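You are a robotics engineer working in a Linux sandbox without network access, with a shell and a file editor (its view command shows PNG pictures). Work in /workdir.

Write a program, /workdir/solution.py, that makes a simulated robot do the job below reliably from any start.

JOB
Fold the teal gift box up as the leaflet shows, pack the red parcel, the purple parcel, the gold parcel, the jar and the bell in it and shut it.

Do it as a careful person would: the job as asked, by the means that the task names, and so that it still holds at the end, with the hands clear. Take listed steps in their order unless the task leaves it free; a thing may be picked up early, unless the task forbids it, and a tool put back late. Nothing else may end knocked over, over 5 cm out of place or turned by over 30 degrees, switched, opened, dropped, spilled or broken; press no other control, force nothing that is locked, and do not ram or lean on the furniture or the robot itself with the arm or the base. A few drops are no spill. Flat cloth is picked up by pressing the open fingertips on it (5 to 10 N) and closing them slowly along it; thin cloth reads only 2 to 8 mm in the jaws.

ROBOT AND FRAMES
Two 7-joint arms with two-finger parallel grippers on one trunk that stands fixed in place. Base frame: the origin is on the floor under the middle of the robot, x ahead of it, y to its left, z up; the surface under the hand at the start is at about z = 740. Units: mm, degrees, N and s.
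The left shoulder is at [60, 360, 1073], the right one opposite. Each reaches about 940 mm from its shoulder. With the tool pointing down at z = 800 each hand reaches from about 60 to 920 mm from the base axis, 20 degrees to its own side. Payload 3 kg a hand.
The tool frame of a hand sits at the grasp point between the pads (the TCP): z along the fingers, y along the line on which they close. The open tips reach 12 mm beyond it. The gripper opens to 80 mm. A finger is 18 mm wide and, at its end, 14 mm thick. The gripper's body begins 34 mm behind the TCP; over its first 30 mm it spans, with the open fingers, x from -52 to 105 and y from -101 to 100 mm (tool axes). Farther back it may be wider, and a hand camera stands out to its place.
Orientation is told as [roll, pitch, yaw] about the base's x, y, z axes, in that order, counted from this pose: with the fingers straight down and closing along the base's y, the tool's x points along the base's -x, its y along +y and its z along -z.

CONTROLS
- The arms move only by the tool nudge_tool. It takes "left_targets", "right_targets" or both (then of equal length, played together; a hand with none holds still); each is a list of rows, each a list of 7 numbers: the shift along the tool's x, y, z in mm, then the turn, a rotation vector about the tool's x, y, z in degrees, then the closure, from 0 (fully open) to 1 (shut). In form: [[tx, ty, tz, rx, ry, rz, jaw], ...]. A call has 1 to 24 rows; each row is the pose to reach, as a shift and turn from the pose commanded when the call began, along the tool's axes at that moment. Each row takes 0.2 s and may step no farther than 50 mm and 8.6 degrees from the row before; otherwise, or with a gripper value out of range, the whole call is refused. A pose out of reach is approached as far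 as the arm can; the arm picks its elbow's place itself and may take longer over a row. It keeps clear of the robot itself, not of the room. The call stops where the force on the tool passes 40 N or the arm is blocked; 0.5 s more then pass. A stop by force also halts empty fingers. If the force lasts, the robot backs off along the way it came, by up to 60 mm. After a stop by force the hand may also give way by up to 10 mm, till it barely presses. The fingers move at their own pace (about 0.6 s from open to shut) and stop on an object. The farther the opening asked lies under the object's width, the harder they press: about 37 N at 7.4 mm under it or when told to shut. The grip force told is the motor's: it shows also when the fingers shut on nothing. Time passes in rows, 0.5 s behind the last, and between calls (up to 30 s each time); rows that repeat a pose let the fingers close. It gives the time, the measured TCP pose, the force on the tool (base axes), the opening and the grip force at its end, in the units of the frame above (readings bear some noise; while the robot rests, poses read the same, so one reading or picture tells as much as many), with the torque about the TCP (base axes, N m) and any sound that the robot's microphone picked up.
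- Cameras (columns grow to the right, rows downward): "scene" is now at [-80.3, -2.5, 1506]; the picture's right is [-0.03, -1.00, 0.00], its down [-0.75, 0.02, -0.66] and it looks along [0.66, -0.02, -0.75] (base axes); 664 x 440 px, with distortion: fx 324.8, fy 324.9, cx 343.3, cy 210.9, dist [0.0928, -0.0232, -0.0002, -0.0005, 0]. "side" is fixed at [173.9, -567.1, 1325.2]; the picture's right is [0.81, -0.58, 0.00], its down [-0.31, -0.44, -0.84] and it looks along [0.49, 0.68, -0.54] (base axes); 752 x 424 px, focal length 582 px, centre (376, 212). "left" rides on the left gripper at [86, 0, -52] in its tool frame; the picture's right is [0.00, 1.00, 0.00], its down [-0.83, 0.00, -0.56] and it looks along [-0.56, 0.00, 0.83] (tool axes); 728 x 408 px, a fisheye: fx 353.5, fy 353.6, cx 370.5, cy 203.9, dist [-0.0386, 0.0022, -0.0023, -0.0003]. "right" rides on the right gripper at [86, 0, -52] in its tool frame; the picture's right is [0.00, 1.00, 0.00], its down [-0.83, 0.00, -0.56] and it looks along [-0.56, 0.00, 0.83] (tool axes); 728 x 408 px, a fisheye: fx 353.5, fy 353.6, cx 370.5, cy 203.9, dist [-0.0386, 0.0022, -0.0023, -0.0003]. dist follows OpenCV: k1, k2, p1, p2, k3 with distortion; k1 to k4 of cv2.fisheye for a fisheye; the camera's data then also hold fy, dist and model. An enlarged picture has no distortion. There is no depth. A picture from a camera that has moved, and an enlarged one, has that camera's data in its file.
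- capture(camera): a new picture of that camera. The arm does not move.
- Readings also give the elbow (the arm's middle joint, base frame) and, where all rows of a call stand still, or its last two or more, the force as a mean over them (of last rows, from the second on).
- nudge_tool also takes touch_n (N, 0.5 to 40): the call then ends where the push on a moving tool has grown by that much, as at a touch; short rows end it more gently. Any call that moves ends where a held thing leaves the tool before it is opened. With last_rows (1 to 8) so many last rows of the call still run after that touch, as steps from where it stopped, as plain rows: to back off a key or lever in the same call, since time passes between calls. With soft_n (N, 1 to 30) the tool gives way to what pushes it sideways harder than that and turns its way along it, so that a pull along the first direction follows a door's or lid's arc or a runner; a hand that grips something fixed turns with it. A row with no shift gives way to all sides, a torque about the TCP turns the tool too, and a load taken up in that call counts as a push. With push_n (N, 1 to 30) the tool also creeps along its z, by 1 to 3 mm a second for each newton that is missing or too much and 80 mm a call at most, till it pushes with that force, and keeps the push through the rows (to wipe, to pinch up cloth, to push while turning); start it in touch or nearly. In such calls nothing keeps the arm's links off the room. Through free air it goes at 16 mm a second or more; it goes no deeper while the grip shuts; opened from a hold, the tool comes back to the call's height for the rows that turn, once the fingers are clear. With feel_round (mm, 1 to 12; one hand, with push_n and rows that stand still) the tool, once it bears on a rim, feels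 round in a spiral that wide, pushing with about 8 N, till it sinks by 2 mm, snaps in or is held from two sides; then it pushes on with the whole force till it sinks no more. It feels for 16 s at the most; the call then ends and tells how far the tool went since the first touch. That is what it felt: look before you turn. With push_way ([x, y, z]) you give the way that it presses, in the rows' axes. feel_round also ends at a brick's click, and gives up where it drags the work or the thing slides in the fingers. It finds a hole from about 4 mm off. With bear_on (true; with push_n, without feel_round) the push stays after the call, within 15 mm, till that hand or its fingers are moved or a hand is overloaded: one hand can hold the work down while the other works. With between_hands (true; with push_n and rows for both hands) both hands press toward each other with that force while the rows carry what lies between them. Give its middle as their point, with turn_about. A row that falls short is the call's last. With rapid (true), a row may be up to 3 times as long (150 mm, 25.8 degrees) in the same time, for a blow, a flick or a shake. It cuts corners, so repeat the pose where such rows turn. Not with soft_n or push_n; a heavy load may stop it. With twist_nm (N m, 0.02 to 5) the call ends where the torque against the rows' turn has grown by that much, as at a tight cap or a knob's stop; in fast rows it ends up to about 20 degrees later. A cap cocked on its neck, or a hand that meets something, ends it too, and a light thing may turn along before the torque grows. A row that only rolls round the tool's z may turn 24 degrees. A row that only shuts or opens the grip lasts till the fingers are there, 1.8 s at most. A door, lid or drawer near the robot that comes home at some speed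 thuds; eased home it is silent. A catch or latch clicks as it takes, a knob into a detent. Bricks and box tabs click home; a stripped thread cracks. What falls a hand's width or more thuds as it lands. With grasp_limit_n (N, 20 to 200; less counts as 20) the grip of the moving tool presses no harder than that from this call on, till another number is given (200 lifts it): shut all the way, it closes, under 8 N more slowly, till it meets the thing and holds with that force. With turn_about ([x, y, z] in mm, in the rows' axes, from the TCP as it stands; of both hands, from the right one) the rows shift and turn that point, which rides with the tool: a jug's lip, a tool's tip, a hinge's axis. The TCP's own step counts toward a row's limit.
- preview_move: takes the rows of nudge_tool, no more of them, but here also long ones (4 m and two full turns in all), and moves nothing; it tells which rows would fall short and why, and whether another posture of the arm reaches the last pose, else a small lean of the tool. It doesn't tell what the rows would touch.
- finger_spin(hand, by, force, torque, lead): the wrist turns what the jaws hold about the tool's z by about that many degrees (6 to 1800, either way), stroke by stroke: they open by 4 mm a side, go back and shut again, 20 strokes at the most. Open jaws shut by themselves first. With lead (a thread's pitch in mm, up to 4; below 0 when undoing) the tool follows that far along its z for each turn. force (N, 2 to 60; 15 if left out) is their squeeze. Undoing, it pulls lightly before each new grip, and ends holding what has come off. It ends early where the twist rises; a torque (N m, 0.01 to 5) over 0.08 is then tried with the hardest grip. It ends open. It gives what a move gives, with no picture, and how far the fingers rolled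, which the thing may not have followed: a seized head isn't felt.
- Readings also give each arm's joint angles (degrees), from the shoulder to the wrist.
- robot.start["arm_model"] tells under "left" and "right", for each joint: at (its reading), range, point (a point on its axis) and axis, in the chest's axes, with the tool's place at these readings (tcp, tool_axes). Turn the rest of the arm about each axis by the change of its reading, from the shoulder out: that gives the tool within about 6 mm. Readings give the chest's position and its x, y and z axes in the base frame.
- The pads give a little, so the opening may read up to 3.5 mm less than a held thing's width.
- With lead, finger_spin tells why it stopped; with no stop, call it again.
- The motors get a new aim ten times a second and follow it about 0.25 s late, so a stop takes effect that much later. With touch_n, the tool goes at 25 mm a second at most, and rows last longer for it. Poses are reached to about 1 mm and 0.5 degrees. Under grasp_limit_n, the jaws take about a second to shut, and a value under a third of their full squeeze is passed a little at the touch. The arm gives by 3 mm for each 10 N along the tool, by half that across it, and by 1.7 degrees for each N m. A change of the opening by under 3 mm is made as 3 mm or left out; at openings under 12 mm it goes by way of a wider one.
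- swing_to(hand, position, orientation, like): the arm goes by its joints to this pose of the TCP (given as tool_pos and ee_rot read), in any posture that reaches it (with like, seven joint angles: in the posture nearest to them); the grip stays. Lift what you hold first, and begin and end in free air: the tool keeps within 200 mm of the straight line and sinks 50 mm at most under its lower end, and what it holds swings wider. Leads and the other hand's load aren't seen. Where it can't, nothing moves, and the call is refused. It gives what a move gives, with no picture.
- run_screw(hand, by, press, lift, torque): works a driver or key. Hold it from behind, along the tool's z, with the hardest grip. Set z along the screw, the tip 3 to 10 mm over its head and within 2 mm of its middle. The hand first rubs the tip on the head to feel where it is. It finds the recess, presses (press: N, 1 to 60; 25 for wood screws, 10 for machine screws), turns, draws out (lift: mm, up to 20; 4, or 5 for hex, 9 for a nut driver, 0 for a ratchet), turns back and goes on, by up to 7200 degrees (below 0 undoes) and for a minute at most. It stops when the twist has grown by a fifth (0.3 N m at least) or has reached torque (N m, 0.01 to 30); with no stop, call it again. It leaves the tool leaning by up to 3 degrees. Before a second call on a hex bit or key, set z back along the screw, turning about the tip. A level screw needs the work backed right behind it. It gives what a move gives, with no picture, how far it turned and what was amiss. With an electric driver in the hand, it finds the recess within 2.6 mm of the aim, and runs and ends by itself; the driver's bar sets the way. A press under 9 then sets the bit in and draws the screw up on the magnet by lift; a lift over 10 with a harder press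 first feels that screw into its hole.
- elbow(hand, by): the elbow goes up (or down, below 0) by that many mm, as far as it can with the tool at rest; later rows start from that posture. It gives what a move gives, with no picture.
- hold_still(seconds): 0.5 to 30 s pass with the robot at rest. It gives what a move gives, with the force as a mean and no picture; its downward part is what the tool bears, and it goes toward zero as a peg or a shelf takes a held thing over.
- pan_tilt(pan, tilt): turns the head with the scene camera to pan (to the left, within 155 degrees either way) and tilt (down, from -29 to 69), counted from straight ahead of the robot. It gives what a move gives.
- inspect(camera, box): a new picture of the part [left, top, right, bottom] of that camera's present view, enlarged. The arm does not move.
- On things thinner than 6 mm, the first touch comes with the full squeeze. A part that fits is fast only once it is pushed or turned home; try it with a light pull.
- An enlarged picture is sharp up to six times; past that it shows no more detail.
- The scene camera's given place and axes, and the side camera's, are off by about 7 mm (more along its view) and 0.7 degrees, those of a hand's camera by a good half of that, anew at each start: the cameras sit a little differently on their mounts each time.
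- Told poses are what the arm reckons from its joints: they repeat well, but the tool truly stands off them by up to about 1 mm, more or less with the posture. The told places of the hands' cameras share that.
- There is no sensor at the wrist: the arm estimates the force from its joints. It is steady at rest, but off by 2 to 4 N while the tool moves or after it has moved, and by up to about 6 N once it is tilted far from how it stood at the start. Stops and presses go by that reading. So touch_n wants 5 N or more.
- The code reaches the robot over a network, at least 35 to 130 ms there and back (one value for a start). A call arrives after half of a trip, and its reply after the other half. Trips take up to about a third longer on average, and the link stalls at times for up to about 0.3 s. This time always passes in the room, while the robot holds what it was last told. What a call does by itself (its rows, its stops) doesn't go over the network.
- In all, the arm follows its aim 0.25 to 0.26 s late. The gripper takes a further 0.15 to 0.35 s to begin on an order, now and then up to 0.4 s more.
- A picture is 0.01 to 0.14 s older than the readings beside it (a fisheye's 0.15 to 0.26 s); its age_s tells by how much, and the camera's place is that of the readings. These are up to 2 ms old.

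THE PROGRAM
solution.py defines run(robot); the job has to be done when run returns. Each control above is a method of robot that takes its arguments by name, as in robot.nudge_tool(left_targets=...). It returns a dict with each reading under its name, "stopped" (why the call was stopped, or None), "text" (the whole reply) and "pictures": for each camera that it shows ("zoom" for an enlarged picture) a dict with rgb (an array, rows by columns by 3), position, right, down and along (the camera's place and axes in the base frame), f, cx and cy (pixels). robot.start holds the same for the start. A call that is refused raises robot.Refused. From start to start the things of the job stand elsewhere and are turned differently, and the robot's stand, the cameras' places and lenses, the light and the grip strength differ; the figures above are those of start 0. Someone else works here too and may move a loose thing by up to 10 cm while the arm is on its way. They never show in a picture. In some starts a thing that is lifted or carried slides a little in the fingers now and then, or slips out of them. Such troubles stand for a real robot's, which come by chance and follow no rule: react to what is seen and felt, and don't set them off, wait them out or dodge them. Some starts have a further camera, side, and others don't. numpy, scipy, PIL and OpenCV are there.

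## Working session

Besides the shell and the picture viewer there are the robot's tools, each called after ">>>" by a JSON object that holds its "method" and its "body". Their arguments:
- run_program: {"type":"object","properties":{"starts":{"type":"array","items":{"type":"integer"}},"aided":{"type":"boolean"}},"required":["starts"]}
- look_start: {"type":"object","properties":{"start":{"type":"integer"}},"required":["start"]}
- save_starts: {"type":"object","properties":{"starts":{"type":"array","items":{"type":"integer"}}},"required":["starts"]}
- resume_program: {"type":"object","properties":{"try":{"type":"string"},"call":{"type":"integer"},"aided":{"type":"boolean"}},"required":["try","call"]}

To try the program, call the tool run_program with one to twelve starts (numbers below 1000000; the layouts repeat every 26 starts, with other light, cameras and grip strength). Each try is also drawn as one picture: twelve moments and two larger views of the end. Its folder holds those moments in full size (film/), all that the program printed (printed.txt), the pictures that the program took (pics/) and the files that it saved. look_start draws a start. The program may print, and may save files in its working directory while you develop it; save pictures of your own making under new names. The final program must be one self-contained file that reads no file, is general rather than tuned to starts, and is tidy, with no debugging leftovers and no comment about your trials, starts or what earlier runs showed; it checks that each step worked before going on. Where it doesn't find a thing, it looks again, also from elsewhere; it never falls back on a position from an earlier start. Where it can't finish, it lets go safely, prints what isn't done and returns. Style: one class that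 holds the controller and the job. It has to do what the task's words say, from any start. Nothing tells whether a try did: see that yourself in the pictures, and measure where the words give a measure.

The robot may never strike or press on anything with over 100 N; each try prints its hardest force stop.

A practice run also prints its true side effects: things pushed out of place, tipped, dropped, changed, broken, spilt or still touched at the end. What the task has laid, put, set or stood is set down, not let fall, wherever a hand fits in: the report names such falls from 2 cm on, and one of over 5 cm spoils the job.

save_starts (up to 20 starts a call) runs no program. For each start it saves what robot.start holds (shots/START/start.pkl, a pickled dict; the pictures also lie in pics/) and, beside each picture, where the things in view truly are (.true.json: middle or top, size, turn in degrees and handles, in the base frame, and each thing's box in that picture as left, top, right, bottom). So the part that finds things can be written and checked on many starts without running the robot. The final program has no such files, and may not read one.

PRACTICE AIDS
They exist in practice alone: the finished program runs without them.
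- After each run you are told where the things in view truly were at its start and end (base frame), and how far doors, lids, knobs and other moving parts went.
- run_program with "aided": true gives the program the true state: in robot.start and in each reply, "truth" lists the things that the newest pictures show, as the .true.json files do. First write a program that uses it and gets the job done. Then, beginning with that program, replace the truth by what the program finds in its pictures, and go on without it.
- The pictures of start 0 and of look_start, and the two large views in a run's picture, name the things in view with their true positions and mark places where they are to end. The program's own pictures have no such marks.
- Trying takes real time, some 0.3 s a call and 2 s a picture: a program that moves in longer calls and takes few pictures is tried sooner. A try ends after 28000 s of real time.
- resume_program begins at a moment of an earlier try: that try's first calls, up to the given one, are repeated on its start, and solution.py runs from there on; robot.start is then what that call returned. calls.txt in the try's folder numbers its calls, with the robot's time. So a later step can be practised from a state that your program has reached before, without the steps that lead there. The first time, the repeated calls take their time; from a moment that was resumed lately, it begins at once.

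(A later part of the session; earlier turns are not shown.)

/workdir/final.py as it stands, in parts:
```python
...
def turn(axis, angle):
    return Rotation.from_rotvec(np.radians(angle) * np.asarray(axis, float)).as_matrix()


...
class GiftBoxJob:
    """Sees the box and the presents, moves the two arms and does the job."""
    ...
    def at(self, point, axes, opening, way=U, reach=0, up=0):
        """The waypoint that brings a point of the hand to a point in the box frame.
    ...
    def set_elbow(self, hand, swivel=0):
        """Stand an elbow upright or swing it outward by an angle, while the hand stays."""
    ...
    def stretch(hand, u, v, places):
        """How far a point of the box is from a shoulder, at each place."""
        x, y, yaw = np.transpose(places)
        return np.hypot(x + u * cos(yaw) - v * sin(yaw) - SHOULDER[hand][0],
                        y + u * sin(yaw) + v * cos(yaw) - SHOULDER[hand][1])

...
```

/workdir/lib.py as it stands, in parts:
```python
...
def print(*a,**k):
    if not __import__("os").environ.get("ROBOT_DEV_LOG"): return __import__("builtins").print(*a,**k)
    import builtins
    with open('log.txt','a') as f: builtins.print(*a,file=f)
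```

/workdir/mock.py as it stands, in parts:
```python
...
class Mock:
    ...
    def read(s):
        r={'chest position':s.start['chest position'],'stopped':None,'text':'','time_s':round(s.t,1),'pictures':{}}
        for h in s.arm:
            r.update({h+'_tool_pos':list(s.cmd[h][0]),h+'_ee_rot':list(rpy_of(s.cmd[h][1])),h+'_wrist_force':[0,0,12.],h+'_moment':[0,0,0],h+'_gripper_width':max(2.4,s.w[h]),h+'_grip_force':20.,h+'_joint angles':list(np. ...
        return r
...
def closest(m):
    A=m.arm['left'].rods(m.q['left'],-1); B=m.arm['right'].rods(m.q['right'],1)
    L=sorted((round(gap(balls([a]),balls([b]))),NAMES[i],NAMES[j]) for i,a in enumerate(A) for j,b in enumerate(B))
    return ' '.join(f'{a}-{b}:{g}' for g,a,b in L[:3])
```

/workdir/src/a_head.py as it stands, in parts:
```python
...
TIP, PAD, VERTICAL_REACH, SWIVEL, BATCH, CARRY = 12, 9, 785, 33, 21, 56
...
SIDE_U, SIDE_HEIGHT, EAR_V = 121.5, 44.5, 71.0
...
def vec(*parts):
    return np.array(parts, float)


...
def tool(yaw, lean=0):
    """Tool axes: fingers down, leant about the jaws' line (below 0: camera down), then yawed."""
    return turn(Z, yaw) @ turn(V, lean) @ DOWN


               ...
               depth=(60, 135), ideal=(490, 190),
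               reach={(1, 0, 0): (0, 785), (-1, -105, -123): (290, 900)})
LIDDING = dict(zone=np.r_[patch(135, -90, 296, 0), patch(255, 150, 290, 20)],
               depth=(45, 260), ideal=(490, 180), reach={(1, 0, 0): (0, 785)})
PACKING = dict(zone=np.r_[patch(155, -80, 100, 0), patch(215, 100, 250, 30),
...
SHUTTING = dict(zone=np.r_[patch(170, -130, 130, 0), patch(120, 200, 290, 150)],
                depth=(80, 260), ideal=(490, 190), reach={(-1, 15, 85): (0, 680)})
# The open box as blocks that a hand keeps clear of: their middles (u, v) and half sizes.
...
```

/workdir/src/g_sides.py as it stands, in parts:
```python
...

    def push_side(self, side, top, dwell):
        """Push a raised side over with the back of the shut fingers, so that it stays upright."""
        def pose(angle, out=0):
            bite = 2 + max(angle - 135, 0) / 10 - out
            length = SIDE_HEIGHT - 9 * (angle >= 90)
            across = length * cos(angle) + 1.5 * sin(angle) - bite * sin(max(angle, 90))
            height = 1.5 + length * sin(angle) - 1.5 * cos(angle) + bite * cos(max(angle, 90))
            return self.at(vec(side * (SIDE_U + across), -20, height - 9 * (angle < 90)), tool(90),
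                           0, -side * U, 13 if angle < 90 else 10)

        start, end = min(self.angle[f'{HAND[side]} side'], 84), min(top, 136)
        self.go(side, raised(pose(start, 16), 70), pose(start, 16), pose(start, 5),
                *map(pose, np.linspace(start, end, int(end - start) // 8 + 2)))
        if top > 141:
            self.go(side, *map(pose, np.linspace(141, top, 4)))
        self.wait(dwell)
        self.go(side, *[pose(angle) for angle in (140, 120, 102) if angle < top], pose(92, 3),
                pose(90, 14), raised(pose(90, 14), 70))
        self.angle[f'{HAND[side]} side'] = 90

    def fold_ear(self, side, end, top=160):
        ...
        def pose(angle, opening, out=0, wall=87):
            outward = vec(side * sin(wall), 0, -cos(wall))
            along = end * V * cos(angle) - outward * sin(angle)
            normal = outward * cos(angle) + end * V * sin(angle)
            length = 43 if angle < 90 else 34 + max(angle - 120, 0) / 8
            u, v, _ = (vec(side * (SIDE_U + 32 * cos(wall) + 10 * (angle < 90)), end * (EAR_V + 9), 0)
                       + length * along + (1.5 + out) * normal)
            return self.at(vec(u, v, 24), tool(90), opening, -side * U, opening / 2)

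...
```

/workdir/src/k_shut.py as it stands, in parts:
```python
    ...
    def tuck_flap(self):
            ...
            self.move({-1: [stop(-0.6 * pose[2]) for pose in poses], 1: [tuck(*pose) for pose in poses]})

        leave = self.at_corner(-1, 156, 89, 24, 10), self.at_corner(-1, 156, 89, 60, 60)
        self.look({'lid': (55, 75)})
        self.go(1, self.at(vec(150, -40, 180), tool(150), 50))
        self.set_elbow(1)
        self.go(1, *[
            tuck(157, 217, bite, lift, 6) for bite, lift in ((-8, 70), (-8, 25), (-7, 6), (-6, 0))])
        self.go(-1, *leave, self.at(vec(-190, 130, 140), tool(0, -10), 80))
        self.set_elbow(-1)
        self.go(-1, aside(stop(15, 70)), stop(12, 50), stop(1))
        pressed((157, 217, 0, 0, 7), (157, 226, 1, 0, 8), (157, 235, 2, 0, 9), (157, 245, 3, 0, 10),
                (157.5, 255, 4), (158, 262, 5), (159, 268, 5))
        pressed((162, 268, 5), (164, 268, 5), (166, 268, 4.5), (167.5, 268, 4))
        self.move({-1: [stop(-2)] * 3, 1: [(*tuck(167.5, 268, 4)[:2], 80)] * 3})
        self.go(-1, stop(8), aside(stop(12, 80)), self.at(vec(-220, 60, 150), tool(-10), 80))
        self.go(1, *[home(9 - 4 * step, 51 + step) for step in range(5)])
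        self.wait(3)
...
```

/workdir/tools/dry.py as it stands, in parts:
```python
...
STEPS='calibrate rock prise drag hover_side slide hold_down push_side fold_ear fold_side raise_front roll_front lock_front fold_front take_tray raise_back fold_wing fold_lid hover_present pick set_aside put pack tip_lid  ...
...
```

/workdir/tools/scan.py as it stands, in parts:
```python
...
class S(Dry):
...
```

```bash
cd /workdir; export OMP_NUM_THREADS=1 OPENBLAS_NUM_THREADS=1; cat > tools/scan1.py <<'E'
import sys; sys.path.insert(0,'/workdir/tools')
import scan,mock
from scan import *
pat=sys.argv[3]
old=S.nudge
def nudge(s,rows,**k):
    f=sys._getframe(1)
    while f.f_code.co_name not in STEPS: f=f.f_back
    s.robot.tag=f.f_code.co_name+(str(f.f_locals.get('side','')) if 'side' in f.f_locals else ''); GiftBoxJob.nudge(s,rows,**k); l=s.robot.log[-1]
    if re.search(pat,l[0]): print(f.f_lineno,l,*[f"{HAND[h][0]}{((s.aim[h][0]-vec(*s.place[:2],740))@turn(Z,s.place[2])).astype(int)}{np.degrees(s.robot.q[HAND[h]]).astype(int)}" for h in rows],mock.closest(s.robot) if l[1]<10 else "")
S.nudge=nudge
getattr(scan,sys.argv[1])(eval(sys.argv[2]))
E
python tools/scan1.py shut "(637,220)" tuck | sed 's/  */ /g' | cut -c1-200;  python tools/scan1.py fold "(450,240)" 'ear-1|push_side-1' | sed 's/  */ /g' | cut -c1-160
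```

```text
1475 ('tuck_flap', 124, 0, (58, 'rj2'), 4) r[150 -40 192][ 34 32 4 92 -2 54 -19] 
1477 ('tuck_flap', 44, 0, (49, 'rj2'), 5) r[ 26 -57 100][ 39 50 9 80 -10 42 -37] 
1479 ('tuck_flap', 48, 0, (57, 'lj2'), 6) l[-192 130 151][-20 41 18 86 -2 54 -95] 
1481 ('tuck_flap', -25, 0, (12, 'lj4'), 10) l[14 89 48][ 4 68 14 50 -6 89 -165] bar-flange:-24 bar-link:-17 fore-flange:8
1482 ('tuck_flap', -24, 0, (22, 'lj4'), 1) l[14 85 48][ 4 66 14 53 -6 88 -165] r[ 26 -29 86][ 41 53 6 76 -13 38 -36] bar-flange:-23 bar-link:-11 fore-flange:11
1484 ('tuck_flap', -18, 0, (24, 'lj4'), 1) l[14 86 48][ 4 66 14 52 -6 88 -165] r[ 26 -36 67][ 41 54 5 77 -13 36 -35] bar-flange:-9 bar-link:7 black-body1:7
1485 ('tuck_flap', -9, 0, (24, 'lj4'), 0) l[14 86 48][ 4 67 14 52 -6 88 -165] r[ 26 -36 67][ 41 54 5 77 -13 36 -35] bar-flange:-9 bar-link:7 black-body1:8
1486 ('tuck_flap', -12, 0, (15, 'lj4'), 8) l[-220 60 162][ -5 27 -2 106 1 46 -108] wrist-flange:103 bar-flange:104 wrist-link:107
1487 ('tuck_flap', 91, 0, (28, 'rj4'), 6) r[ 26 -32 61][ 35 64 14 57 -4 59 -45] 
1489 ('tuck_flap', 78, 0, (28, 'rj4'), 11) r[ 170 -110 142][ 37 26 4 111 -2 42 -6] 
927 ('push_side-1', 10, 0, (18, 'lj4'), 15) l[-105 -19 37][-69 34 57 151 -75 29 56] 
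930 ('push_side-1', -1, 0, (22, 'lj4'), 1) l[-97 -19 24][-65 36 54 150 -79 29 60] body1-black:-1 body2-black:11 body1-body1:21
932 ('push_side-1', 8, 0, (16, 'lj4'), 18) l[-145 -19 119][-103 24 90 158 -50 32 33] body1-flange:70 body2-link:73 body1-hand:74
947 ('fold_ear-1', 35, 0, (21, 'lj4'), 9) l[-119 66 36][-58 38 50 138 -64 32 45] 
949 ('fold_ear-1', 19, 0, (32, 'lj4'), 1) l[-115 43 36][-59 35 50 142 -65 30 47] 
952 ('fold_ear-1', 26, 0, (33, 'lj4'), 6) l[-117 88 96][-65 33 61 137 -52 37 37] 
947 ('fold_ear-1', 42, 0, (6, 'lj4'), 44) l[-119 -66 36][-49 17 35 160 -66 11 50] 
949 ('fold_ear-1', 30, 0, (14, 'lj4'), 1) l[-115 -43 36][-49 20 37 157 -62 13 48] 
952 ('fold_ear-1', 38, 0, (2, 'lj4'), 70) l[-117 -88 96][-46 -11 59 171 34 16 -21] 
927 ('push_side-1', 26, 0, (5, 'lj4'), 37) l[-120 -19 47][-42 16 33 156 -45 13 34] 
932 ('push_side-1', 29, 0, (13, 'lj4'), 45) l[-145 -19 119][-69 -8 72 160 21 23 -17] 
```

```bash
cd /workdir; export OMP_NUM_THREADS=1 OPENBLAS_NUM_THREADS=1; python - <<'E'
def sub(f,a,b,n=1):
    s=open(f).read(); assert s.count(a)>=1,(f,a); open(f,'w').write(s.replace(a,b,n))
g='src/g_sides.py'
sub(g,"    def push_side(self, side, top, dwell):",'''    def sideways(self, side, v):
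        """Tool axes for work on a side; close to the shoulder the fingers point back at it."""
        return turn(U, np.clip(self.stretch(side, side * 105, v, self.place) - 315, -55, 0) / 2.5) @ tool(90)

    def push_side(self, side, top, dwell):''')
sub(g,"height - 9 * (angle < 90)), tool(90),\n                           0,","height - 9 * (angle < 90)),\n                           self.sideways(side, -90), 0,")
sub(g,"self.at(vec(u, v, 24), tool(90), opening","self.at(vec(u, v, 24), self.sideways(side, end * 123), opening")
sub('src/k_shut.py',"tool(0, -10), 80))\n        self.set_elbow(-1)","tool(0, -10), 80))\n        self.set_elbow(-1, SWIVEL)")
sub('src/a_head.py',"reach={(1, 0, 0): (0, 785), (-1","reach={(1, 0, 0): (0, 795), (-1")
sub('src/a_head.py',"ideal=(490, 180), reach={(1, 0, 0): (0, 785)})","ideal=(490, 180), reach={(1, 0, 200): (0, 910)})")
sub('src/a_head.py',"depth=(80, 260), ideal=(490, 190), reach={(-1, 15, 85): (0, 680)})","depth=(70, 260), ideal=(490, 190),\n                reach={(1, 0, 0): (0, 815), (-1, 15, 85): (0, 675)})")
E
python tools/build.py; python tools/scan.py fold "(350,420,450,480)" "(100,200,260)";  python tools/scan.py shut "(400,480,550,600,632)" "(130,190,250,300)"
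```

```text
350 100: push-1:g-11 ear-1:lj4 front:rj4 | 200: side-1:lj4 push-1:g-11 ear-1:g-15,lj4,d40 | 260: side1:lj4,d36 side-1:lj4 push-1:g-11 ear-1:lj4,d55
420 100: push-1:d47 | 200: push-1:g-9 | 260: push-1:g-10
450 100: push-1:d38 ear-1:d43 | 200: push-1:g-3 | 260: push-1:g-5
480 100: ok | 200: ok | 260: ok
400 130: ok | 190: ok | 250: ok | 300: ok
480 130: ok | 190: ok | 250: ok | 300: ok
550 130: ok | 190: ok | 250: ok | 300: ok
600 130: ok | 190: ok | 250: ok | 300: tip_lid:E5,rj4 tuck_flap:E6,rj4
632 130: tuck_flap:g-17,E10,lj4 | 190: ok | 250: tuck_flap:g-2 | 300: tip_lid:E19,rj4 enter_wings:rj4 tuck_flap:g-11,E24,rj4
```

```bash
cd /workdir; export OMP_NUM_THREADS=1 OPENBLAS_NUM_THREADS=1; python - <<'E'
def sub(f,a,b,n=1):
    s=open(f).read(); assert s.count(a)>=1,(f,a); open(f,'w').write(s.replace(a,b,n))
g='src/g_sides.py'
sub(g,'''            return self.at(vec(side * (SIDE_U + across), -20, height - 9 * (angle < 90)),
                           self.sideways(side, -90), 0,''','''            point = vec(side * (SIDE_U + across), -20 + 60 * axes[1, 2], height - 9 * (angle < 90))
            return self.at(point, axes, 0,''')
sub(g,"        start, end = min(self.angle","        axes = self.sideways(side, -100)\n        start, end = min(self.angle")
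sub('src/a_head.py',"(-1, -105, -123): (290, 900)","(-1, -105, -123): (250, 900)")
E
python tools/build.py; python tools/scan.py fold "(350,420,450,480)" "(100,200,260)"; python tools/dry.py 2>&1 | cut -c1-420
```

```text
350 100: push-1:g-4 ear-1:lj4 front:rj4 | 200: side-1:lj4 push-1:g-4 ear-1:g-15,lj4,d57 | 260: side1:lj4,d36 side-1:lj4 push-1:g-4 ear-1:lj4,d56
420 100: push-1:d39 | 200: push-1:g-4 | 260: push-1:g-4
450 100: push-1:d38 ear-1:d43 | 200: push-1:g-2 | 260: push-1:g-2
480 100: ok | 200: ok | 260: ok
0 t638 sw37 edge 409 F[484 208]m15 path m22 F[484 208]m15 L[484 224]m19 P[489 184]m19 prise[red4] push_side[gap-1]
1 t657 sw35 edge 463 F[522 312]m16 path m29 F[522 312]m16 L[547 184]m-9 P[542 208]m-3 aside gold rock[rj4:0] prise[red2] push_side[gap-1] fold_ear[purple5] pick[err5 rj4:0 lid2] set_aside[bell-13]
2 t594 sw31 edge 360 F[489 208]m17 path m20 F[489 208]m17 prise[red2] push_side[gap-1]
3 t601 sw33 edge 315 F[449 248]m18 path m17 F[449 248]m18 push_side[gap-2]
4 t652 sw38 edge 409 F[469 320]m18 path m39 F[469 320]m18 L[514 240]m11 P[489 304]m14 push_side[gap-1]
5 t605 sw33 edge 410 F[489 256]m16 path m20 F[489 256]m16 prise[bell2] push_side[gap-1]
6 t641 sw36 edge 409 F[484 240]m15 path m17 F[484 240]m15 P[524 168]m15 aside gold push_side[gap-1] fold_wing[purple-4]
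7 t638 sw37 edge 517 F[577 200]m18 path m28 F[577 200]m18 P[597 152]m39 aside gold prise[jar5] push_side[gap-1]
8 t632 sw35 edge 463 F[523 224]m17 path m21 F[523 224]m17 P[543 152]m17 aside bell push_side[gap-1]
9 t617 sw34 edge 422 F[491 248]m17 path m15 F[491 248]m17 P[521 160]m17 settle[dq34] prise[red4] push_side[gap-1]
10 t618 sw36 edge 409 F[489 192]m17 path m23 F[489 192]m17 L[489 216]m20 push_side[gap-1]
11 t652 sw36 edge 459 F[518 224]m14 path m24 F[518 224]m14 L[503 240]m17 P[538 200]m17 aside gold push_side[gap-1]
12 t685 sw38 edge 405 F[470 320]m16 path m50 F[470 320]m16 L[450 320]m15 P[485 272]m16 aside gold aside jar prise[red4] push_side[gap-1]
13 t633 sw36 edge 208 F[342  56]m-18 path m-22 L[317 208]m15 aside gold settle[err132 rj6:0] rock[red-14] prise[red-8] fold_side[red-3] hold_down[red-3] push_side[gap-3 dq50 red-21] fold_ear[rj4:0 dq73 bell-9] fold_front[rj4:0] raise_front[rj7:0] roll_front[err16 rj3:0 dq37] lock_front[err21 rj6:0] take_tray[red-2] fold_wing[lj5:0 dq41 left-10] pick[leaflet5] tip_lid[gap3] enter_wings[lj4:0] tuck_flap[lj4:1]
14 t600 sw32 edge 405 F[490 192]m16 path m26 F[490 192]m16 push_side[gap-1] fold_wing[purple1]
15 t641 sw35 edge 463 F[523 288]m20 path m15 F[523 288]m20 L[508 272]m14 P[553 232]m14 push_side[gap-1] fold_wing[red-4]
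16 t609 sw34 edge 364 F[474 272]m15 path m16 F[474 272]m15 push_side[gap-1]
17 t639 sw37 edge 463 F[523 248]m4 path m-1 F[523 248]m4 L[508 208]m11 P[543 152]m25 push_side[gap-1] fold_ear[left-1] fold_wing[left-10]
18 t619 sw34 edge 463 F[523 192]m11 path m10 L[508 272]m14 P[543 232]m20 push_side[gap-1] fold_wing[left-19]
19 t647 sw38 edge 521 F[580 288]m15 path m28 F[580 288]m15 L[570 216]m11 P[620 200]m14 rock[err13 rj4:0] prise[bell2] push_side[gap-1] fold_ear[err10 rj4:0] fold_wing[purple-4]
20 t679 sw41 edge 562 F[622 232]m18 path m46 F[622 232]m18 L[607 152]m29 P[642 152]m24 aside gold S[632 216]m130 rock[err3 rj4:0] push_side[gap-1] fold_ear[err10 rj4:0] fold_wing[lj4:0] tuck_flap[gap3]
21 t632 sw35 edge 455 F[514 200]m5 path m3 F[514 200]m5 L[499 232]m17 P[534 184]m14 prise[red2] push_side[gap-1]
22 t577 sw31 edge 409 F[489 192]m36 path m27 push_side[gap-1] fold_wing[purple1]
23 t615 sw34 edge 414 F[488 224]m21 path m42 F[488 224]m21 L[518 208]m16 push_side[gap-1] fold_wing[purple-4]
24 t617 sw35 edge 405 F[490 192]m16 path m23 F[490 192]m16 L[485 240]m14 push_side[gap-1] fold_ear[purple4]
25 t627 sw36 edge 360 F[470 320]m15 path m26 F[470 320]m15 P[510 216]m18 push_side[gap-1]
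```

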